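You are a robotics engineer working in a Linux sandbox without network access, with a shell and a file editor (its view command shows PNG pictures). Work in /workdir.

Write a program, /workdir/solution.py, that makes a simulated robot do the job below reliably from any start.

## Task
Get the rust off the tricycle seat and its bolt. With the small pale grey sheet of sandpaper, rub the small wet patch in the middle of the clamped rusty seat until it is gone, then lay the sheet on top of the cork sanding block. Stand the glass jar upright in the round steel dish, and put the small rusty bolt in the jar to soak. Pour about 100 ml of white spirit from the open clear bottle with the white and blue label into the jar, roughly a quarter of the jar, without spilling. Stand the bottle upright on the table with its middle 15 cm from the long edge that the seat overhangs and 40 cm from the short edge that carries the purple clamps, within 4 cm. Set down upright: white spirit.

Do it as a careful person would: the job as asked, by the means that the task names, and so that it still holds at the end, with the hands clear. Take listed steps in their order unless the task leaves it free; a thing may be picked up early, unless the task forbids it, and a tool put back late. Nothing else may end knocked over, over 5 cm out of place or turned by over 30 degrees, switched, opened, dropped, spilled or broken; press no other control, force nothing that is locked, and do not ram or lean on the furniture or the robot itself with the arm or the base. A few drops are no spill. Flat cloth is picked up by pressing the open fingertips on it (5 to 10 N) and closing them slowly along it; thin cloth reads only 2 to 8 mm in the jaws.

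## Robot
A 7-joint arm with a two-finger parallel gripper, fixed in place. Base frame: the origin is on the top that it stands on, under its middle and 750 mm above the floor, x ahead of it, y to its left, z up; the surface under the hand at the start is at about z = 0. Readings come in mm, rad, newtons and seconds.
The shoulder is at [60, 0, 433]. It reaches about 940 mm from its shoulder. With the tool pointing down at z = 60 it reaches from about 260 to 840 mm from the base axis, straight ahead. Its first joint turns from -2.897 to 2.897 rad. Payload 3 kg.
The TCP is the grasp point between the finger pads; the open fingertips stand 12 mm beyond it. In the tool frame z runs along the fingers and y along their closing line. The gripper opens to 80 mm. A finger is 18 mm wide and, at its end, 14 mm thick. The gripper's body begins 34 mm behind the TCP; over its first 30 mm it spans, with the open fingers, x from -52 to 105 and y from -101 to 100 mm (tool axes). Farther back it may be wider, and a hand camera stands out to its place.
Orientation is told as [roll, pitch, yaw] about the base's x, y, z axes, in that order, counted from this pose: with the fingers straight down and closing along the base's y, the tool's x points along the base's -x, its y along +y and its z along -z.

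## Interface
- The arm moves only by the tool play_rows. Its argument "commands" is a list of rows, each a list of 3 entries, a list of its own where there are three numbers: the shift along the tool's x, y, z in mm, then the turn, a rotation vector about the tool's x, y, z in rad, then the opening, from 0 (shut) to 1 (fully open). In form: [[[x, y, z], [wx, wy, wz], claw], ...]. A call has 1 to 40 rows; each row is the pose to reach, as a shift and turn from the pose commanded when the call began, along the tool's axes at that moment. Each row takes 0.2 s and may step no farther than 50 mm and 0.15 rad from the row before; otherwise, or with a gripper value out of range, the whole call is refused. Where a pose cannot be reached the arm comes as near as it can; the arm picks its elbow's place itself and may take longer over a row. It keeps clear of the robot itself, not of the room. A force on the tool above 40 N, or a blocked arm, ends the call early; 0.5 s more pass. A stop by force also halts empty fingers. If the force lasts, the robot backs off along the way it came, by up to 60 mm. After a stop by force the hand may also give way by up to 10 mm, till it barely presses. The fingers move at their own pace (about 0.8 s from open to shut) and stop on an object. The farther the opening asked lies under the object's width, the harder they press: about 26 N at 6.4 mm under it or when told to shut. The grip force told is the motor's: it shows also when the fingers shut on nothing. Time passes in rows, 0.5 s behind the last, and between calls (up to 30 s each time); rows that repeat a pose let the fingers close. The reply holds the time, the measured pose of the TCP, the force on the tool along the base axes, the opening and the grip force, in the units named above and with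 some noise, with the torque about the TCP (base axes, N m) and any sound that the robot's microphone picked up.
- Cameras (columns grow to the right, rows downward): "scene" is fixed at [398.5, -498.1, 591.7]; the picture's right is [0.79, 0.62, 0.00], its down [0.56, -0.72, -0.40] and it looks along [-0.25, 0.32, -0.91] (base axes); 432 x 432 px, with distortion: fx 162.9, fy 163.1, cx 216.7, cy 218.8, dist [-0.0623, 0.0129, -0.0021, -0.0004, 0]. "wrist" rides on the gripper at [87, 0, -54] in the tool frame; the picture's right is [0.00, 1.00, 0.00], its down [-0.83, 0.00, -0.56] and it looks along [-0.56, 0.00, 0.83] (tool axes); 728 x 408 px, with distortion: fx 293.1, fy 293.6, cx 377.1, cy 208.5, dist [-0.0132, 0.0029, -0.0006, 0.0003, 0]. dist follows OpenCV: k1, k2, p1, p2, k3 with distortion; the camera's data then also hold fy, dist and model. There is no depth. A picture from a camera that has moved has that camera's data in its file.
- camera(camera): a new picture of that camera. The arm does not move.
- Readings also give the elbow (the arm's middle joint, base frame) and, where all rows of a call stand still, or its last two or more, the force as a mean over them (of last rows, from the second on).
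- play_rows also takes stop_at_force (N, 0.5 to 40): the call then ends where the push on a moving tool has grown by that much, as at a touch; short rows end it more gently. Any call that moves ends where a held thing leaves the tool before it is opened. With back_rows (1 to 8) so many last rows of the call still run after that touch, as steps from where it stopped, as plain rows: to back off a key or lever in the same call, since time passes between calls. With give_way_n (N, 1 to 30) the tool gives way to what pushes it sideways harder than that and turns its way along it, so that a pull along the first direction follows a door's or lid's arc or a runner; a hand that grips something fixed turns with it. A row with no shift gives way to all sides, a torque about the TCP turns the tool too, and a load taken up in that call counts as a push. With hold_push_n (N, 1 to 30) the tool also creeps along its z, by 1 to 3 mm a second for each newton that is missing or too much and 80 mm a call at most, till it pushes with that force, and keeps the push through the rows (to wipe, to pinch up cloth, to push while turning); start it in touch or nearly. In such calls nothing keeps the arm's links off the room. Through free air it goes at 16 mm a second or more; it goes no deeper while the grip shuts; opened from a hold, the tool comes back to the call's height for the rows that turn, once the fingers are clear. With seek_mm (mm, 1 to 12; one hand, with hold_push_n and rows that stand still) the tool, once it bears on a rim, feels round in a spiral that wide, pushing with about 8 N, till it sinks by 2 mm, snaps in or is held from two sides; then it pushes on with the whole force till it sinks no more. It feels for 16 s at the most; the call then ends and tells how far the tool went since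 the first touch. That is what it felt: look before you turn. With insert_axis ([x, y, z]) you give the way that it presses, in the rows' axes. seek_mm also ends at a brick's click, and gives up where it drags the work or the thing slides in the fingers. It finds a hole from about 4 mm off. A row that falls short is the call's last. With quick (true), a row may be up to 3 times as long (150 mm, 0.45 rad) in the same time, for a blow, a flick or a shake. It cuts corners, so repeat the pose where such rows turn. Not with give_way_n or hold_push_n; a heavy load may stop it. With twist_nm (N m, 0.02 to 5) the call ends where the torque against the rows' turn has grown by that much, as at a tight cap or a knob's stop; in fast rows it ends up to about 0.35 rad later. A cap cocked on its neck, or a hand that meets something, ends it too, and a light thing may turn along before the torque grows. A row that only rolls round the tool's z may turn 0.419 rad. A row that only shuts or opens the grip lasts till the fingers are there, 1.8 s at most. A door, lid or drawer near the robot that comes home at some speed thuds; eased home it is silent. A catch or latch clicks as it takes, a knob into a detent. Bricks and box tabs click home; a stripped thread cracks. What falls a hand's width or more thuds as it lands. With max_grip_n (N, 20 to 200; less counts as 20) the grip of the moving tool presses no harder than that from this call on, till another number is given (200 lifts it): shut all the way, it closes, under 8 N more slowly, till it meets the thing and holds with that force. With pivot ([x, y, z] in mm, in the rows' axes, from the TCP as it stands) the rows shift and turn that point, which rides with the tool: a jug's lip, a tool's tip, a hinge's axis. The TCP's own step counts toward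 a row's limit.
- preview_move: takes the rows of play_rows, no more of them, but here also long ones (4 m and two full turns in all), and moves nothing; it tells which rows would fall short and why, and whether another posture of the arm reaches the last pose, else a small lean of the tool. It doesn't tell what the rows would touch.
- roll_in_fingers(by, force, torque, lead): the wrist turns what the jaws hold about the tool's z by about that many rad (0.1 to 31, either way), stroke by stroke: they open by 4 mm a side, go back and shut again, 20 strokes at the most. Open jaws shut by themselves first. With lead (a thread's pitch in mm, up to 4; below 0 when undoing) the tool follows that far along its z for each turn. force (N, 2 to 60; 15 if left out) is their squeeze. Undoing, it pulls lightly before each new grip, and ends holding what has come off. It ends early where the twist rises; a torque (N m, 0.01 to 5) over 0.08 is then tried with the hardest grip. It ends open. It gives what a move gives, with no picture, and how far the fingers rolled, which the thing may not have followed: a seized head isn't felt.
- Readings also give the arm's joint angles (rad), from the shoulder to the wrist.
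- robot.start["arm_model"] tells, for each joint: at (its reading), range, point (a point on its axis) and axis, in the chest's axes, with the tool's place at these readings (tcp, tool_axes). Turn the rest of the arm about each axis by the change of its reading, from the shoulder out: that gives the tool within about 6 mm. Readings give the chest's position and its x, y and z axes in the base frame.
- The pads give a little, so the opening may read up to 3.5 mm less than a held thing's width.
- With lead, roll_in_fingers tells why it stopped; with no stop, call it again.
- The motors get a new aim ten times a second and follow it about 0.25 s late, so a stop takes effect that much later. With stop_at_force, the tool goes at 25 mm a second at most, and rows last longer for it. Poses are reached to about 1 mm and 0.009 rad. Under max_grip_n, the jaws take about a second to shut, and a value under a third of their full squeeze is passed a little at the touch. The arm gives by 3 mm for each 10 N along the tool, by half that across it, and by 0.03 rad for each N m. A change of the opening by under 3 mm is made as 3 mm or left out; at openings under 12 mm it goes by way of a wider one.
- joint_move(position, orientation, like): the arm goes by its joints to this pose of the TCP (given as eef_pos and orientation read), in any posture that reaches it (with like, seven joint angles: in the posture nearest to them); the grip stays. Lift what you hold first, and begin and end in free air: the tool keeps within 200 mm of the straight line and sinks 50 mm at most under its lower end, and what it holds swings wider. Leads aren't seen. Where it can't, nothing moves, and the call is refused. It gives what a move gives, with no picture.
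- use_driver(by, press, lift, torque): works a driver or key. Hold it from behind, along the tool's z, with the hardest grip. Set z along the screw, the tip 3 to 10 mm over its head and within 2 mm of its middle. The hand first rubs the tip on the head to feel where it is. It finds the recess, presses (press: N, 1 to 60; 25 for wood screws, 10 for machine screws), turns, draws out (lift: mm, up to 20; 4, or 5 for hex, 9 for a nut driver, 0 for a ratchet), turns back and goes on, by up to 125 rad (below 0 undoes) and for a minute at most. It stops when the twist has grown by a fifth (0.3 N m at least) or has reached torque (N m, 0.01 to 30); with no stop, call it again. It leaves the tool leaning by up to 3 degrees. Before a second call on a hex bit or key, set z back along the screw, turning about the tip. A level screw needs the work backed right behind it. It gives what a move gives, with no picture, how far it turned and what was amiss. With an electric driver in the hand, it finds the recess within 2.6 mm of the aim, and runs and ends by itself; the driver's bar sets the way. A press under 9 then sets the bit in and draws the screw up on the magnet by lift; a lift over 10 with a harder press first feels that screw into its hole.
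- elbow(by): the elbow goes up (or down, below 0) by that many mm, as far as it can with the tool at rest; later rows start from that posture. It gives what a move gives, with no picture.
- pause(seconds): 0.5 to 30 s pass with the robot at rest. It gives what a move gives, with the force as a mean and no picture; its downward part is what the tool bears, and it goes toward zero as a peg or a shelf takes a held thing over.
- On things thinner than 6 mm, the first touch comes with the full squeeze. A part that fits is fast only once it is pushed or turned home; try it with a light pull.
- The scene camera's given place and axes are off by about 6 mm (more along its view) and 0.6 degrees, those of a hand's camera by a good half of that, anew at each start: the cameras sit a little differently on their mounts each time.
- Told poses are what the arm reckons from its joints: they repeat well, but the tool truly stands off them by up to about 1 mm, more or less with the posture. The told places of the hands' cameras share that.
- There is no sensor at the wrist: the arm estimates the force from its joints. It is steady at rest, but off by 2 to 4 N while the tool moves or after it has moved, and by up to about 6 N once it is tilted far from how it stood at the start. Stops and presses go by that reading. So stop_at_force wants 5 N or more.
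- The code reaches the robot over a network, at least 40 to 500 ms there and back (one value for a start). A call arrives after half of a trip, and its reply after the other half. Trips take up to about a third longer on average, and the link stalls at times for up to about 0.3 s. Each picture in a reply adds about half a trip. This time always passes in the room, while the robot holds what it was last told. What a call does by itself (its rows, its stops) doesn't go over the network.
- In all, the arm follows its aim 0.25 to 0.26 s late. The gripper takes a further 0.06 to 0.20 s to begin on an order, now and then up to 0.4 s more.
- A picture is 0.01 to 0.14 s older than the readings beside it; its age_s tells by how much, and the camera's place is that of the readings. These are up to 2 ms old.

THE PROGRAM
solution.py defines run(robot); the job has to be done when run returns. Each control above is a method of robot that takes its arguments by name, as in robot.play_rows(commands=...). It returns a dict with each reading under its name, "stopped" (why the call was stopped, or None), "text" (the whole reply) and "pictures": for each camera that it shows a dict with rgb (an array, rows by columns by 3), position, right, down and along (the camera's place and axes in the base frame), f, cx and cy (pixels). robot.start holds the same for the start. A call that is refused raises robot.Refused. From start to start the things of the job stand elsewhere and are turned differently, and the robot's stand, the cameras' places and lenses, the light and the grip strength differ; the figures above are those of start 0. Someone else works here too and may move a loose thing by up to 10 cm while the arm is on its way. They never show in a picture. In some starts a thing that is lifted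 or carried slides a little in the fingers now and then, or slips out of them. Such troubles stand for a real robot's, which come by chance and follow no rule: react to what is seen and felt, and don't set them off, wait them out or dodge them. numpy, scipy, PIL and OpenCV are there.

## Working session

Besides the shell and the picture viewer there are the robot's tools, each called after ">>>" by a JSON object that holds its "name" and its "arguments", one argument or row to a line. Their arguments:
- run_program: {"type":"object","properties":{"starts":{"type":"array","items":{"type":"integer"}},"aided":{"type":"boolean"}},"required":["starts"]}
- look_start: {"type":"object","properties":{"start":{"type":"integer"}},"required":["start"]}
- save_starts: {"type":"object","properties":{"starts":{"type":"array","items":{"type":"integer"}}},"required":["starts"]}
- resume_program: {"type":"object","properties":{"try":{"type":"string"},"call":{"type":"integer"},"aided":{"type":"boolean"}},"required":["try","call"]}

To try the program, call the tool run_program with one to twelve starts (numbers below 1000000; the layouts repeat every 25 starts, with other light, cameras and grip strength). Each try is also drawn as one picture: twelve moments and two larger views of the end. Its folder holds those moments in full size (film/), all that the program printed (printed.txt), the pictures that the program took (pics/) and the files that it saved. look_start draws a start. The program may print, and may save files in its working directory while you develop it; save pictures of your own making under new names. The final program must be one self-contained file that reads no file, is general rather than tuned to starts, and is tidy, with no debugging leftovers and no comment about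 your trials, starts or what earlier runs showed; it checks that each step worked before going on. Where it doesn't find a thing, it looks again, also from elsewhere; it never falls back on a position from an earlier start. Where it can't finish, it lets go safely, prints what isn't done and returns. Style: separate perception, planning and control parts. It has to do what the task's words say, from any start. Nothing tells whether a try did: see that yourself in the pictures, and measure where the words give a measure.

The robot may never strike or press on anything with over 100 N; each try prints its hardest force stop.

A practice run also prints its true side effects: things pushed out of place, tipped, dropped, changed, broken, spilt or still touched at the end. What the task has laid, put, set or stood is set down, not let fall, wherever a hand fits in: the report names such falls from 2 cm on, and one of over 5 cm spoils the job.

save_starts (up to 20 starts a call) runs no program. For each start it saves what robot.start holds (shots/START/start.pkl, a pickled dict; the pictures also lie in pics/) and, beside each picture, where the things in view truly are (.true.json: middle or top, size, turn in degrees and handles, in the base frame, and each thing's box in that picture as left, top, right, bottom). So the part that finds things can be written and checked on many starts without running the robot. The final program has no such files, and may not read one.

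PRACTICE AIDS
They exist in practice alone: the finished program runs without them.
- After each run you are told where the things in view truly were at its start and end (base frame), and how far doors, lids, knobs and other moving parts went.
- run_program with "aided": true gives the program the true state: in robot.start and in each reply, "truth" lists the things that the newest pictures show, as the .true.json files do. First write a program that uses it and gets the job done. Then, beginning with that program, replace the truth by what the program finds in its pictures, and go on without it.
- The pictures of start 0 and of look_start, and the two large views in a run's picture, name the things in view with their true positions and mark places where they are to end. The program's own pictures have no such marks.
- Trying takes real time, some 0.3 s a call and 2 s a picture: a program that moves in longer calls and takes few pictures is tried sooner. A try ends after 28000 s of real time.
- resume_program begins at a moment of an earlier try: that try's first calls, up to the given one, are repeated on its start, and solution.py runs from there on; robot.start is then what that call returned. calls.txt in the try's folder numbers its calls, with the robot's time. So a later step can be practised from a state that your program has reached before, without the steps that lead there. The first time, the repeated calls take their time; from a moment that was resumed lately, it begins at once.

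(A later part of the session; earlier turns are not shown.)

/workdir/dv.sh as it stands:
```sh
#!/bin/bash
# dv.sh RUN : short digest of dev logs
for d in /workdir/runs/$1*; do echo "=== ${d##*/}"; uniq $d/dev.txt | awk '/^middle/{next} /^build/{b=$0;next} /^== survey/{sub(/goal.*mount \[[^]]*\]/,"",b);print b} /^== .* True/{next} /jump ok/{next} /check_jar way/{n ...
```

>>> {"name": "run_program", "arguments": {
  "starts": [172,174,158,187,175],
  "aided": true
}}

```text
start 172: the program ran to its end; ended at 358 s after 120 calls; force stops 0; side effects: none; picture: runs/053_start172/film.png
truly, at the start (base frame, mm): sandpaper middle [380.0, 270.0, 1.0], its own corners [[352.0, 307.0, 0.0], [371.0, 225.0, 0.0], [408.0, 233.0, 0.0], [389.0, 315.0, 0.0]], 100% lying open; sanding block middle [598.0, 291.0, 15.0], turned 20.0 degrees; glass jar middle [134.0, 421.0, 50.0], turned -6.0 degrees; steel parts dish middle [197.0, 250.0, 21.0], turned -2.0 degrees; white spirit bottle middle [591.0, 72.0, 122.0], turned 29.0 degrees; work table top [380.0, -170.0, 0.0], turned -90.0 degrees; lamp head middle [515.0, -91.0, 218.0], turned to 0.0 degrees (shut -30.0, open 30.0); lamp button middle [516.0, -74.0, 145.0], slid to -0.0 (shut 0.0, open 4.0); cordless drill middle [330.0, -118.0, 146.0], turned -90.0 degrees; work lamp middle [515.0, -98.0, 142.0], turned 88.0 degrees; grey primer can cap middle [588.0, -205.0, 186.0], turned -80.0 degrees
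truly, at the end (base frame, mm): sanding block middle [599.0, 291.0, 15.0], turned 20.0 degrees; glass jar middle [134.0, 421.0, 50.0], turned -6.0 degrees; steel parts dish middle [197.0, 250.0, 21.0], turned -2.0 degrees; rusty bolt middle [319.0, 316.0, 15.0], turned -110.0 degrees; tricycle seat middle [594.0, 450.0, 8.0], turned -90.0 degrees; side bar clamp middle [467.0, 545.0, -112.0], turned -77.0 degrees; corner bar clamp middle [631.0, 551.0, -112.0], turned -88.0 degrees; corner clamp release lever middle [629.0, 589.0, -40.0], turned to -0.0 degrees (shut 0.0, open 12.0); side clamp release lever middle [458.0, 583.0, -40.0], turned to -0.0 degrees (shut 0.0, open 12.0); side clamp jaw middle [460.0, 577.0, -72.0], slid to 45.6 (shut 0.0, open 195.0); corner clamp jaw middle [629.0, 584.0, -72.0], slid to 45.6 (shut 0.0, open 195.0); corner clamp trigger middle [627.0, 638.0, -93.0], turned to -0.0 degrees (shut 0.0, open 17.0); side clamp trigger middle [448.0, 630.0, -93.0], turned to -0.0 degrees (shut 0.0, open 17.0)
truly, parts that move: lamp head turns from -30 (shut) to 30 (open) degrees: 0 at the start, 0 to 0 on the way, 0 at the end; lamp button slides from 0 (shut) to 4 (open) mm: -0 at the start, -0 to -0 on the way, -0 at the end; cordless drill gear slider slides from 0 (shut) to 14 (open) mm: 0 at the start, 0 to 0 on the way, 0 at the end; cordless drill reversing slider slides from 0 (shut) to 6 (open) mm: 0 at the start, 0 to 0 on the way, 0 at the end; cordless drill wire brush turns from 0 (shut) to 360 (open) degrees: 0 at the start, 0 to 0 on the way, 0 at the end; side clamp release lever turns from 0 (shut) to 12 (open) degrees: -0 at the start, -0 to -0 on the way, -0 at the end; corner clamp release lever turns from 0 (shut) to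 12 (open) degrees: -0 at the start, -0 to -0 on the way, -0 at the end; side clamp jaw slides from 0 (shut) to 195 (open) mm: 45.6 at the start, 45.6 to 45.6 on the way, 45.6 at the end
Trouble: the block is not to be seen
Not done: laying the sheet on the block; standing the jar in the dish; putting the bolt in the jar; pouring the white spirit into the jar; standing the bottle at its place

start 174: the program ran to its end; ended at 629 s after 213 calls; force stops 0; side effects: none; picture: runs/053_start174/film.png
truly, at the start (base frame, mm): sandpaper middle [220.0, -380.0, 1.0], its own corners [[257.0, -352.0, 0.0], [175.0, -371.0, 0.0], [183.0, -408.0, 0.0], [265.0, -389.0, 0.0]], 100% lying open; sanding block middle [204.0, -504.0, 15.0], turned 96.0 degrees; glass jar middle [450.0, -92.0, 50.0], turned -132.0 degrees; steel parts dish middle [50.0, -349.0, 21.0], turned 175.0 degrees; white spirit bottle middle [58.0, -534.0, 122.0], turned -82.0 degrees; work table top [-220.0, -380.0, 0.0], turned 180.0 degrees
truly, at the end (base frame, mm): sandpaper middle [202.0, -497.0, 35.0], its own corners [[179.0, -461.0, 37.0], [187.0, -537.0, 36.0], [225.0, -534.0, 37.0], [217.0, -457.0, 36.0]], 100% lying open; sanding block middle [203.0, -502.0, 15.0], turned 96.0 degrees; glass jar middle [51.0, -364.0, 64.0], turned -104.0 degrees; steel parts dish middle [50.0, -349.0, 21.0], turned 175.0 degrees; white spirit bottle middle [104.0, -497.0, 122.0], turned -66.0 degrees; work table top [-220.0, -380.0, 0.0], turned 180.0 degrees; cordless drill reversing slider middle [-149.0, -333.0, 158.0], slid to 0.0 (shut 0.0, open 6.0); cordless drill middle [-168.0, -330.0, 146.0], turned 180.0 degrees; battery pack middle [-140.0, -330.0, 28.0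], turned 180.0 degrees; cordless drill gear slider middle [-158.0, -330.0, 238.0], slid to 0.0 (shut 0.0, open 14.0); lamp button middle [-124.0, -516.0, 145.0], slid to -0.0 (shut 0.0, open 4.0); work lamp middle [-148.0, -515.0, 142.0], turned -2.0 degrees; lamp head middle [-142.0, -515.0, 218.0], turned to 0.0 degrees (shut -30.0, open 30.0); battery pack middle [-148.0, -515.0, 28.0], turned -2.0 degrees; wing nut middle [-232.0, -455.0, 28.0], turned 180.0 degrees; cordless drill wire brush middle [-313.0, -330.0, 202.0], turned to 0.0 degrees (shut 0.0, open 360.0)
truly, parts that move: lamp head turns from -30 (shut) to 30 (open) degrees: 0 at the start, 0 to 0 on the way, 0 at the end; cordless drill gear slider slides from 0 (shut) to 14 (open) mm: 0 at the start, 0 to 0 on the way, 0 at the end; lamp button slides from 0 (shut) to 4 (open) mm: -0 at the start, -0 to -0 on the way, -0 at the end; side clamp release lever turns from 0 (shut) to 12 (open) degrees: -0 at the start, -0 to -0 on the way, -0 at the end; side clamp jaw slides from 0 (shut) to 195 (open) mm: 45.6 at the start, 45.6 to 45.6 on the way, 45.6 at the end; corner clamp jaw slides from 0 (shut) to 195 (open) mm: 45.6 at the start, 45.6 to 45.6 on the way, 45.6 at the end; side clamp trigger turns from 0 (shut) to 17 (open) degrees: -0 at the start, -0 to -0 on the way, -0 at the end; corner clamp release lever turns from 0 (shut) to 12 (open) degrees: -0 at the start, -0 to -0 on the way, -0 at the end
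Trouble: the jar is not in the fingers
The job is done.

start 158: the program ran to its end; ended at 635 s after 206 calls; force stops 0; side effects: none; picture: runs/053_start158/film.png
truly, at the start (base frame, mm): sandpaper middle [380.0, 270.0, 1.0], its own corners [[352.0, 307.0, 0.0], [371.0, 225.0, 0.0], [408.0, 233.0, 0.0], [389.0, 315.0, 0.0]], 100% lying open; sanding block middle [529.0, 287.0, 15.0], turned -30.0 degrees; glass jar middle [163.0, 320.0, 50.0], turned 25.0 degrees; steel parts dish middle [211.0, 146.0, 21.0], turned -99.0 degrees; rusty bolt middle [438.0, 260.0, 15.0], turned 88.0 degrees; white spirit bottle middle [358.0, 168.0, 122.0], turned -115.0 degrees; work table top [380.0, -170.0, 0.0], turned -90.0 degrees; lamp head middle [515.0, -91.0, 218.0], turned to 0.0 degrees (shut -30.0, open 30.0); cordless drill middle [330.0, -118.0, 146.0], turned -90.0 degrees; lamp button middle [516.0, -74.0, 145.0], slid to -0.0 (shut 0.0, open 4.0)
truly, at the end (base frame, mm): sandpaper middle [517.0, 286.0, 32.0], its own corners [[476.0, 271.0, 31.0], [554.0, 262.0, 30.0], [558.0, 300.0, 32.0], [480.0, 309.0, 31.0]], 100% lying open; sanding block middle [528.0, 287.0, 15.0], turned -30.0 degrees; glass jar middle [225.0, 151.0, 64.0], turned -10.0 degrees; steel parts dish middle [212.0, 146.0, 21.0], turned -99.0 degrees; white spirit bottle middle [498.0, 152.0, 122.0], turned -55.0 degrees; cordless drill middle [330.0, -118.0, 146.0], turned -90.0 degrees; battery pack middle [330.0, -90.0, 28.0], turned -90.0 degrees; battery pack middle [515.0, -98.0, 28.0], turned 88.0 degrees; cordless drill wire brush middle [330.0, -263.0, 202.0], turned to 0.0 degrees (shut 0.0, open 360.0)
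truly, parts that move: lamp head turns from -30 (shut) to 30 (open) degrees: 0 at the start, 0 to 0 on the way, 0 at the end; lamp button slides from 0 (shut) to 4 (open) mm: -0 at the start, -0 to -0 on the way, -0 at the end; cordless drill gear slider slides from 0 (shut) to 14 (open) mm: 0 at the start, 0 to 0 on the way, 0 at the end; cordless drill reversing slider slides from 0 (shut) to 6 (open) mm: 0 at the start, 0 to 0 on the way, 0 at the end; cordless drill wire brush turns from 0 (shut) to 360 (open) degrees: 0 at the start, 0 to 0 on the way, 0 at the end; corner clamp release lever turns from 0 (shut) to 12 (open) degrees: -0 at the start, -0 to -0 on the way, -0 at the end; side clamp release lever turns from 0 (shut) to 12 (open) degrees: -0 at the start, -0 to -0 on the way, -0 at the end; corner clamp jaw slides from 0 (shut) to 195 (open) mm: 45.6 at the start, 45.6 to 45.6 on the way, 45.6 at the end
A thin film is left on the seat that the sheet does not take up.
The job is done.

start 187: the program ran to its end; ended at 773 s after 220 calls; force stops 0; side effects: none; picture: runs/053_start187/film.png
truly, at the start (base frame, mm): sandpaper middle [380.0, 70.0, 1.0], its own corners [[352.0, 107.0, 0.0], [371.0, 25.0, 0.0], [408.0, 33.0, 0.0], [389.0, 115.0, 0.0]], 100% lying open; sanding block middle [470.0, 56.0, 15.0], turned 13.0 degrees; glass jar middle [107.0, 275.0, 50.0], turned -153.0 degrees; steel parts dish middle [168.0, -203.0, 21.0], turned -82.0 degrees; white spirit bottle middle [498.0, -163.0, 122.0], turned -175.0 degrees; work table top [380.0, -370.0, 0.0], turned -90.0 degrees; lamp head middle [515.0, -291.0, 218.0], turned to 0.0 degrees (shut -30.0, open 30.0); lamp button middle [516.0, -274.0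, 145.0], slid to -0.0 (shut 0.0, open 4.0); cordless drill middle [330.0, -318.0, 146.0], turned -90.0 degrees; work lamp middle [515.0, -298.0, 142.0], turned 88.0 degrees; grey primer can cap middle [588.0, -405.0, 186.0], turned -80.0 degrees; cordless drill wire brush middle [330.0, -463.0, 202.0], turned to 0.0 degrees (shut 0.0, open 360.0); red paint can cap middle [592.0, -490.0, 186.0], turned -105.0 degrees; battery pack middle [515.0, -298.0, 28.0], turned 88.0 degrees; battery pack middle [330.0, -290.0, 28.0], turned -90.0 degrees; grey primer spray can middle [588.0, -405.0, 90.0], turned -80.0 degrees
truly, at the end (base frame, mm): sandpaper middle [440.0, 52.0, 35.0], its own corners [[413.0, 19.0, 35.0], [479.0, 61.0, 39.0], [456.0, 82.0, 40.0], [400.0, 55.0, 34.0]], 88% lying open; sanding block middle [465.0, 55.0, 15.0], turned 13.0 degrees; glass jar middle [176.0, -218.0, 64.0], turned 104.0 degrees; steel parts dish middle [168.0, -203.0, 21.0], turned -82.0 degrees; white spirit bottle middle [501.0, -47.0, 122.0], turned -178.0 degrees; work table top [380.0, -370.0, 0.0], turned -90.0 degrees; cordless drill middle [330.0, -318.0, 146.0], turned -90.0 degrees; cordless drill reversing slider middle [333.0, -299.0, 158.0], slid to 0.0 (shut 0.0, open 6.0); battery pack middle [330.0, -290.0, 28.0], turned -90.0 degrees; wire brush middle [172.0, -445.0, 20.0], turned -90.0 degrees; flat screwdriver middle [225.0, -450.0, 15.0], turned 92.0 degrees; cotton rag middle [-21.0, -400.0, 4.0], its own corners [[36.0, -303.0, 12.0], [75.0, -461.0, 3.0], [-77.0, -502.0, 3.0], [-116.0, -340.0, 3.0]], 100% lying open; cordless drill wire brush middle [330.0, -463.0, 202.0], turned to 0.0 degrees (shut 0.0, open 360.0); work lamp middle [515.0, -298.0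, 142.0], turned 88.0 degrees; lamp head middle [515.0, -291.0, 218.0], turned to 0.0 degrees (shut -30.0, open 30.0); tricycle step plate middle [455.0, -450.0, 14.0], turned -90.0 degrees
truly, parts that move: lamp head turns from -30 (shut) to 30 (open) degrees: 0 at the start, 0 to 0 on the way, 0 at the end; lamp button slides from 0 (shut) to 4 (open) mm: -0 at the start, -0 to -0 on the way, -0 at the end; cordless drill wire brush turns from 0 (shut) to 360 (open) degrees: 0 at the start, 0 to 0 on the way, 0 at the end; cordless drill gear slider slides from 0 (shut) to 14 (open) mm: 0 at the start, 0 to 0 on the way, 0 at the end; cordless drill reversing slider slides from 0 (shut) to 6 (open) mm: 0 at the start, 0 to 0 on the way, 0 at the end; side clamp release lever turns from 0 (shut) to 12 (open) degrees: -0 at the start, -0 to -0 on the way, -0 at the end; corner clamp release lever turns from 0 (shut) to 12 (open) degrees: -0 at the start, -0 to -0 on the way, -0 at the end; side clamp jaw slides from 0 (shut) to 195 (open) mm: 45.6 at the start, 45.6 to 45.6 on the way, 45.6 at the end
Trouble: the sheet is not in the fingers
Trouble: the sheet is not in the fingers
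The job is done.

start 175: the program ran to its end; ended at 490 s after 201 calls; force stops 0; side effects: none; picture: runs/053_start175/film.png
truly, at the start (base frame, mm): sandpaper middle [354.0, -184.0, 1.0], its own corners [[360.0, -138.0, 0.0], [315.0, -209.0, 0.0], [347.0, -229.0, 0.0], [392.0, -158.0, 0.0]], 100% lying open; sanding block middle [455.0, -281.0, 15.0], turned -117.0 degrees; glass jar middle [332.0, 158.0, 50.0], turned -11.0 degrees; steel parts dish middle [156.0, -243.0, 21.0], turned 32.0 degrees; white spirit bottle middle [367.0, -418.0, 122.0], turned 123.0 degrees; work table top [43.0, -495.0, 0.0], turned -135.0 degrees; tricycle seat middle [632.0, -208.0, 8.0], turned -135.0 degrees; side bar clamp middle [609.0, -51.0, -112.0], turned -122.0 degrees; lamp head middle [194.0, -535.0, 218.0], turned to 0.0 degrees (shut -30.0, open 30.0)
truly, at the end (base frame, mm): sandpaper middle [454.0, -289.0, 34.0], its own corners [[456.0, -248.0, 34.0], [421.0, -313.0, 32.0], [455.0, -330.0, 32.0], [488.0, -267.0, 34.0]], 97% lying open; sanding block middle [454.0, -282.0, 15.0], turned -117.0 degrees; steel parts dish middle [156.0, -243.0, 21.0], turned 32.0 degrees; rusty bolt middle [69.0, -160.0, 15.0], turned 94.0 degrees; white spirit bottle middle [367.0, -418.0, 122.0], turned 123.0 degrees; work table top [43.0, -495.0, 0.0], turned -135.0 degrees; cordless drill reversing slider middle [59.0, -412.0, 158.0], slid to 0.0 (shut 0.0, open 6.0); battery pack middle [64.0, -403.0, 28.0], turned -135.0 degrees; cordless drill middle [44.0, -423.0, 146.0], turned -135.0 degrees; cordless drill gear slider middle [51.0, -416.0, 238.0], slid to 0.0 (shut 0.0, open 14.0); work lamp middle [189.0, -539.0, 142.0],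 turned 43.0 degrees; lamp head middle [194.0, -535.0, 218.0], turned to 0.0 degrees (shut -30.0, open 30.0); battery pack middle [189.0, -539.0, 28.0], turned 43.0 degrees; side bar clamp middle [610.0, -51.0, -112.0], turned -122.0 degrees; tricycle seat middle [632.0, -208.0, 8.0], turned -135.0 degrees; wing nut middle [87.0, -556.0, 28.0], turned -135.0 degrees
truly, parts that move: lamp head turns from -30 (shut) to 30 (open) degrees: 0 at the start, 0 to 0 on the way, 0 at the end; lamp button slides from 0 (shut) to 4 (open) mm: -0 at the start, -0 to -0 on the way, -0 at the end; cordless drill gear slider slides from 0 (shut) to 14 (open) mm: 0 at the start, 0 to 0 on the way, 0 at the end; cordless drill reversing slider slides from 0 (shut) to 6 (open) mm: 0 at the start, 0 to 0 on the way, 0 at the end; cordless drill wire brush turns from 0 (shut) to 360 (open) degrees: 0 at the start, 0 to 0 on the way, 0 at the end; corner clamp release lever turns from 0 (shut) to 12 (open) degrees: -0 at the start, -0 to -0 on the way, -0 at the end; corner clamp jaw slides from 0 (shut) to 195 (open) mm: 45.6 at the start, 45.6 to 45.6 on the way, 45.6 at the end; side clamp release lever turns from 0 (shut) to 12 (open) degrees: -0 at the start, -0 to -0 on the way, -0 at the end
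Trouble: there is no clear way for the arm
Trouble: the block is not to be seen
Not done: laying the sheet on the block; standing the jar in the dish; putting the bolt in the jar; pouring the white spirit into the jar; standing the bottle at its place
```

```bash
cd /workdir; ./dv.sh 053 130 | grep -v gauge; grep -h "left" runs/053*/dev.txt | tr '\n' ';' | cut -c1-900
```

```text
=== 053_start158
build True 77s [0.49, 0.7, 0.59, 1.07, 0.82, 0.88] ['1.3', '0.6', '1.1', '0.5', '3.6', '0.7'] 
#26 patch [-618.4 240. ] 1037 0.53
 plan approach way10 mark -0.33 lean -20 9s
held sheet w 1.6 grip 41.1 t 187.9
#28 rest 0.58 [-618.8 240.2]
#29 rest 0.58 [-618.1 241. ]
#30 rest 0.61 [-619. 241.]
#32 look block None [0.69] 
#33 look block [-444.1 170. 0. ] [0.77] err 25.5
held jar w 5.8 grip 41.0 t 407.6
held bolt w 4.8 grip 40.8 t 438.9
 plan approach way8 mark -1.00 lean -55 3s
#40 look jar None [0.3, 0.26] 
held bottle w 71.0 grip 23.2 t 504.4
=== 053_start172
build True 78s [0.57, 0.84, 0.47, 0.86, 0.78, 0.91] ['1.8', '1.0', '0.9', '3.1', '0.9', '0.6'] 
#26 patch [-619.2 240.4] 1110 0.42
held sheet w 2.3 grip 3.9 t 197.8
#28 rest 0.22 [-612.6 249.7]
#30 look block None [0.55] 
#31 look block None [0.56] 
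#32 look block None [0.42] 
#45 look block None [0.42, 0.48] 
 choose raised NoWay('there is no clear way for the arm') in lay_sheet/see/locate/look_from/go
#46 look block None [0.2, 0.18, 0.61] 
#47 look block None [0.15, 0.31] 
#48 look block None [0.14, 0.39] 
== lay_sheet False t 357.6
=== 053_start174
build True 78s [0.57, 0.83, 0.62, 1.09, 0.81, 0.94] ['3.1', '3.5', '0.3', '2.5', '0.8', '1.6'] 
#26 patch [-618.2 239.2] 1103 0.44
held sheet w 2.2 grip 40.2 t 216.8
#28 rest 0.42 [-614.6 243.2]
#30 look block [-420.1 103. 0. ] [0.82] err 19.3
 plan make_room way2 mark -0.12 lean 15 5s
 pick raised Trouble('the jar is not in the fingers') in stand_jar
 plan make_room way3 mark -0.65 lean -28 4s
held jar w 4.7 grip 39.6 t 366.8
held bolt w 5.0 grip 40.5 t 403.8
held bottle w 70.4 grip 22.7 t 453.4
=== 053_start175
build True 77s [0.55, 0.84, 0.26, 1.13, 0.76, 0.92] ['0.6', '1.6', '1129.5', '0.3', '1.4', '1.3'] {'jar'}
 choose raised NoWay('there is no clear way for the arm') in clear_doubts/locate/look_from/go
 plan views_along way0 J mark -1.00 lean 0 0s
 plan look_from way1 mark -0.30 lean 14 1s
#38 look jar None [0.28, 0.27] 
 choose raised NoWay('there is no clear way for the arm') in clear_doubts/locate/look_from/go
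 plan look_from way2 J mark -0.85 lean 28 1s
#39 look jar None [0.25, 0.25, 0.27] 
#40 look jar None [0.25, 0.35, 0.3] 
#41 look jar None [0.2, 0.25] 
#42 look jar None [0.18, 0.36, 0.22] 
#43 patch [-619.3 240.3] 1098 0.43
held sheet w 2.0 grip 26.0 t 270.6
#45 rest 0.33 [-620.9 238.6]
 choose raised NoWay('there is no clear way for the arm') in clear_doubts/locate/look_from/go
#58 look jar None [0.25, 0.19] 
 choose raised NoWay('there is no clear way for the arm') in clear_doubts/locate/look_from/go
 plan look_from way2 mark -0.76 lean 42 0s
#59 look jar None [0.33, 0.31, 0.28, 0.27, 0.33, 0.15] 
 choose raised NoWay('there is no clear way for the arm') in clear_doubts/locate/look_from/go
 choose raised NoWay('there is no clear way for the arm') in lay_sheet/approach/go
 choose raised NoWay('there is no clear way for the arm') in clear_doubts/locate/look_from/go
 choose raised NoWay('there is no clear way for the arm') in clear_doubts/locate/places_to_search/tour/views_along/go
 choose raised NoWay('there is no clear way for the arm') in clear_doubts/locate/look_from/go
 plan look_from way2 mark -1.72 lean 42 0s
#60 look block [-445.8 137.2 0. ] [0.24, 0.93] err 4.1
#62 look block None [0.53] 
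#63 look block None [0.61] 
#64 look block None [0.55] 
 plan views_along way0 J mark -0.91 lean 0 0s
#77 look block None [0.46, 0.51] 
 choose raised NoWay('there is no clear way for the arm') in lay_sheet/see/locate/look_from/go
 plan look_from way2 J mark -0.77 lean 28 1s
#78 look block None [0.3, 0.09, -0.03, 0.54] 
#79 look block None [-0.07, 0.47] 
== lay_sheet False t 490.1
=== 053_start187
build True 76s [0.55, 0.8, 0.48, 1.0, 0.8, 0.95] ['1.7', '1.7', '0.9', '0.4', '1.0', '0.1'] 
#26 patch [-619.1 239.4] 1135 0.58
 pick raised Trouble('the sheet is not in the fingers') in rub_patch/take_sheet
 pick raised Trouble('the sheet is not in the fingers') in rub_patch/take_sheet
held sheet w 1.6 grip 30.1 t 314.1
#32 rest 0.62 [-619.5 238.5]
#33 rest 0.18 [-614.7 244.4]
#35 look block [-420.9 70.9 0. ] [0.76] err 14.7
held jar w 5.7 grip 29.5 t 472.5
held bolt w 4.7 grip 29.7 t 514.6
 plan approach way3 mark -0.02 lean -28 2s
held bottle w 70.2 grip 21.6 t 584.1
 plan pour way2 mark -0.12 lean 90 3s
  left 82.5 head 6.75;  left 42.5 head 6.75;  left 82.5 head 6.25;  left 50.0 head 7.0;  left 32.5 head 5.5;  left 45.0 head 3.75;  left 32.5 head 4.25;
```

```bash
cd /workdir && ls && wc -l src/* && cat solution.py && cat build.py && cat ed.py && cat devrun.py
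```

```text
__pycache__
bolts.py
build.py
cl.py
crop.py
crops.py
dev.py
dev2.py
dev3.py
devrun.py
dv.sh
ed.py
geo.py
jl.py
lg.py
lib.py
liq.py
liqv.py
lv.py
mock.py
mock_hooks.py
mont.py
mv.py
nj.py
nw.py
old
pch.py
pics
pv.py
ratio.py
runs
shots
solution.py
src
start0
strip.py
t1.py
t10.py
t11.py
t12.py
t13.py
t14.py
t15.py
t16.py
t2.py
t3.py
t4.py
t5.py
t6.py
t7.py
t8.py
t9.py
tab.py
tab2.py
tb.py
tb2.py
tb3.py
tb4.py
tg.py
tg2.py
tg3.py
tg4.py
tgv.py
tl.py
tsv.py
v
wipe.py
    91 src/a_head.py
    48 src/b_things.py
   188 src/c_view.py
   236 src/d_find.py
   141 src/e_room.py
   120 src/f_bottle.py
   151 src/g_scene.py
    77 src/k_kin.py
   256 src/p_plan.py
   342 src/q_routes.py
   142 src/r_arm.py
   127 src/s_scout.py
   346 src/t_job.py
  2265 total
import sys;sys.path.insert(0,"/workdir")
from devrun import run
import glob,sys
parts=[open(f).read().strip('\n') for f in sorted(glob.glob('/workdir/src/*.py'))]
open('/workdir/'+(sys.argv[1] if len(sys.argv)>1 else 'lib.py'),'w').write('\n\n\n'.join(parts)+'\n')
def edit(p,*pairs):
    import os;p='src/'+p if os.path.exists('src/'+p) else p
    s=open(p).read()
    for a,b in pairs:
        assert s.count(a)>=1,(p,a)
        s=s.replace(a,b)
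    open(p,'w').write(s)
def between(p,a,b,new):
    p='src/'+p;s=open(p).read();i=s.index(a);j=s.index(b,i+1) if b else len(s)
    open(p,'w').write(s[:i]+new+s[j:])
"""Development wrapper: runs lib.Job with logging."""
import sys,os,time,pickle,traceback;sys.path.insert(0,'/workdir')
import lib
from lib import *
from dev2 import world,kin_of,say
np.set_printoptions(precision=1,suppress=True,linewidth=200)
S=int(os.getcwd().split('start')[-1]) if 'start' in os.getcwd() else 0
OUT=None
def note(*a):
    global OUT
    OUT=OUT or open('dev.txt','w');print(*a,file=OUT,flush=True)
def caller():
    return '/'.join(f.name for f in traceback.extract_stack()[:-2] if f.filename.endswith('lib.py') and f.name not in('run','attempt','view','<lambda>'))
def instrument(job):
    W,yaw,th,fx=world(S);B=Rotation.from_rotvec(UP*yaw).as_matrix();b=lambda p:((np.asarray(p)[:3]-W(0,0,0))@B)
    arm=job.arm;count=[0];state={};os.makedirs('log',exist_ok=True)
    NAMES=dict(jar='glass jar',dish='steel parts dish',bottle='white spirit bottle',block='sanding block',sheet='sandpaper',bolt='rusty bolt')
    def picture():
        r=arm.robot.camera(camera='wrist');c=dict(r['pictures']['wrist']);c.update(tag=caller(),tcp=arm.place,axes=arm.axes,truth=r.get('truth'),width=arm.width,mount=job.scene.mount)
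        state['truth']={t['name']:t for t in c['truth'] or []};pickle.dump(c,open(f'log/{count[0]:03d}.pkl','wb'));count[0]+=1
        state['all']={**state.get('all',{}),**state['truth']};return c
    arm.picture=picture
    def err(name,thing,src='truth'):
        t=state.get(src,{}).get(NAMES[name]);return f"err {apart(t['centre'],thing.place):.1f}" if t and thing else ''
    def wrap_(obj,name,after):
        f=getattr(obj,name)
        def g(*a,**k):
            t=time.process_time()
            try: r=f(*a,**k)
            except Exception as e:
                if name=='choose' and not os.path.exists('noway.pkl'): pickle.dump((Planner(obj.kin),*a),open('noway.pkl','wb'))
                note(f"  {name} raised {e!r} in {caller()}");raise
            after(r,a,time.process_time()-t);return r
        setattr(obj,name,g)
    sc=job.scene;scores=[]
    for n,(f,e) in list(Scene.FINDERS.items()):
        def g(*a,f=f,n=n):
            r=f(*a);scores.append(round(r[1],2));return r
        Scene.FINDERS[n]=(g,e)
    def took(): r=list(scores);scores.clear();return r
    wrap_(sc,'sketch',lambda r,a,t:note('middle',b(sc.middle),took()))
    wrap_(sc,'build',lambda r,a,t:note(f'build {r} {t:.0f}s goal',b(sc.bottle_goal)[:2],'seat',b(sc.seat.place)[:2],'mount',sc.mount*[1,1,1,57,57,57],took(),[err(n,v,'all')[4:] for n,v in sc.things.items()],sc.unsure or ''))
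    wrap_(sc,'look_for',lambda r,a,t:note(f'#{count[0]-1} look {a[0]}',r and b(r.place),took(),err(a[0],r)))
    wrap_(job.scout.planner,'choose',lambda r,a,t:note(f"  plan {caller().split('/')[-2:][0]} way{r[0]} {'J' if r[1].entry is not None else ''} mark {r[1].mark:.2f} lean {r[1].route[-1][4]/DEG:.0f} {t:.0f}s") if t>8 or r[1].mark<0.3 or r[0]>0 else None)
    wrap_(job,'pick',lambda r,a,t:note(f"held {r.NAME} w {arm.width} grip {arm.reading['grip_force']} t {arm.reading['clock']}"))
    wrap_(arm,'touch',lambda r,a,t:note(f"  touch {arm.place[2]-a[0][2]:.1f} w {arm.width}"))
    wrap_(job,'find_patch',lambda r,a,t:note(f"#{count[0]-1} patch",b(r.place)[:2],np.sum(r.cells),np.round(r.contrast,2)))
    def rest(self,v,f=Patch.rest): r=f(self,v);note(f"#{count[0]-1} rest {r[0]:.2f}",b(r[1])[:2]);return r
    Patch.rest=rest
    def true_bottle():
        t=state['truth'].get(NAMES['bottle']);return t and ((np.array(t['centre'])-arm.place)@arm.axes,t['tilt'])
    wrap_(job.pouring,'gauge',lambda r,a,t:note(f"#{count[0]-1} gauge",np.round(r,2).tolist(),job.scout.hold.bottle.at(121.5),job.scout.hold.bottle.axis[1:]/DEG,f"w {arm.width} tilt {job.pouring.tilt/DEG:.1f} true",true_bottle()))
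    wrap_(job.pouring,'pour_once',lambda r,a,t:note(f"  left {job.pouring.left} head {job.pouring.head}"))
    rows=arm.rows
    def rows_(*a,**k):
        q0=arm.joints;p0=arm.pose;r=rows(*a,**k);last=np.atleast_2d(a[0])[-1]
        gap=np.linalg.norm(arm.place-last[:3]);turn=np.linalg.norm(rotvec(arm.axes.T@axes_of(last)))
        if not r and 'hold_push_n' not in k and (gap>6 or turn>0.05):
            q=q0[None]
            for p in np.atleast_2d(a[0]): q,m=job.scout.planner.kin.solve(q,p[:3],axes_of(p),5)
            note(f'  SHORT {gap:.0f} {turn:.2f}',caller(),len(np.atleast_2d(a[0])),[l[:260] for l in arm.reading['text'].split('\n') if 'row' in l],*[np.round(v,2).tolist() for v in (q0,arm.joints,q[0])])
            pickle.dump((q0,p0,a[0],arm.reading),open(f"short{arm.reading['clock']:.0f}.pkl",'wb'))
        if r and 'stop_at_force' not in k: note('  STOP',r[:120],caller(),b(arm.place))
        return r
    arm.rows=rows_
    jump=arm.jump
    def jump_(p,q):
        q0=arm.joints;kin=job.scout.planner.kin;P=kin.forward(q0+np.linspace(0,1,41)[:,None]*(q-q0))[0];d=P[-1]-P[0]
        t=((P-P[0])@d/(d@d+1e-9)).clip(0,1);info=f"off {np.linalg.norm(P-P[0]-t[:,None]*d,axis=1).max():.0f} sink {min(P[0,2],P[-1,2])-P[:,2].min():.0f} len {np.linalg.norm(d):.0f}"
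        try: jump(p,q);note('  jump ok',info,f"dq {np.abs(arm.joints-q).max():.2f}")
        except Exception: note('  jump REFUSED',info,np.round(q0,2).tolist(),np.round(q,2).tolist());raise
    arm.jump=jump_
    att=job.attempt
    def attempt(*steps):
        step=steps[-1];snap(job,step.__name__);r=att(*steps);note(f"== {step.__name__} {r} t {arm.reading['clock']}");return r
    job.attempt=attempt
def snap(job,name):
    sc=job.scene
    st=dict(scene={k:getattr(sc,k) for k in vars(sc) if k not in('views','pairs','reliefs') and not callable(getattr(sc,k))},hold=job.scout.hold,angles=job.arm.angles,opening=job.arm.opening,patch=job.patch,joints=job.arm.joints,pose=job.arm.pose,clock=job.arm.reading['clock'])
    if st['scene']['clutter'] is not None: st['scene']['clutter'].room=st['scene']['clutter'].room.astype(np.float32)
    pickle.dump(st,open(f'before_{name}.pkl','wb'))
def restore(job,folder,name):
    st=pickle.load(open(f'/workdir/runs/{folder}/before_{name}.pkl','rb'))
    vars(job.scene).update(st['scene']);job.scout.hold=st['hold'];job.arm.angles=st['angles'];job.arm.opening=st['opening'];job.patch=st['patch'];return st
def make(robot):
    if 'arm_model' not in robot.start: robot.start.update({k:v for k,v in pickle.load(open(f'/workdir/shots/{S%25}/start.pkl','rb')).items() if k=='arm_model'})
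    job=Job(robot);instrument(job);return job
def epilogue(job):
    if EPILOGUE and job.pouring.full and job.scout.hold is None:
        for el in (36,):
            try: job.scout.look_from(job.scene.things['jar'].place+UP*40,190,[el,28,45]);job.scout.view()
            except Trouble: pass
EPILOGUE=True
def run(robot):
    try: job=make(robot);job.run();epilogue(job);import resource;note('MB',resource.getrusage(0).ru_maxrss//1024,'cpu',int(time.process_time()))
    except Exception: note(traceback.format_exc());raise
def resume(robot,folder,name):
    job=make(robot);restore(job,folder,name);steps=[s for _,s in job.steps]
    try:
        for step in steps[[s.__name__ for s in steps].index(name):]:
            if not job.attempt(job.clear_doubts,step): job.attempt(job.let_go);break
    except Exception: note(traceback.format_exc());raise
```

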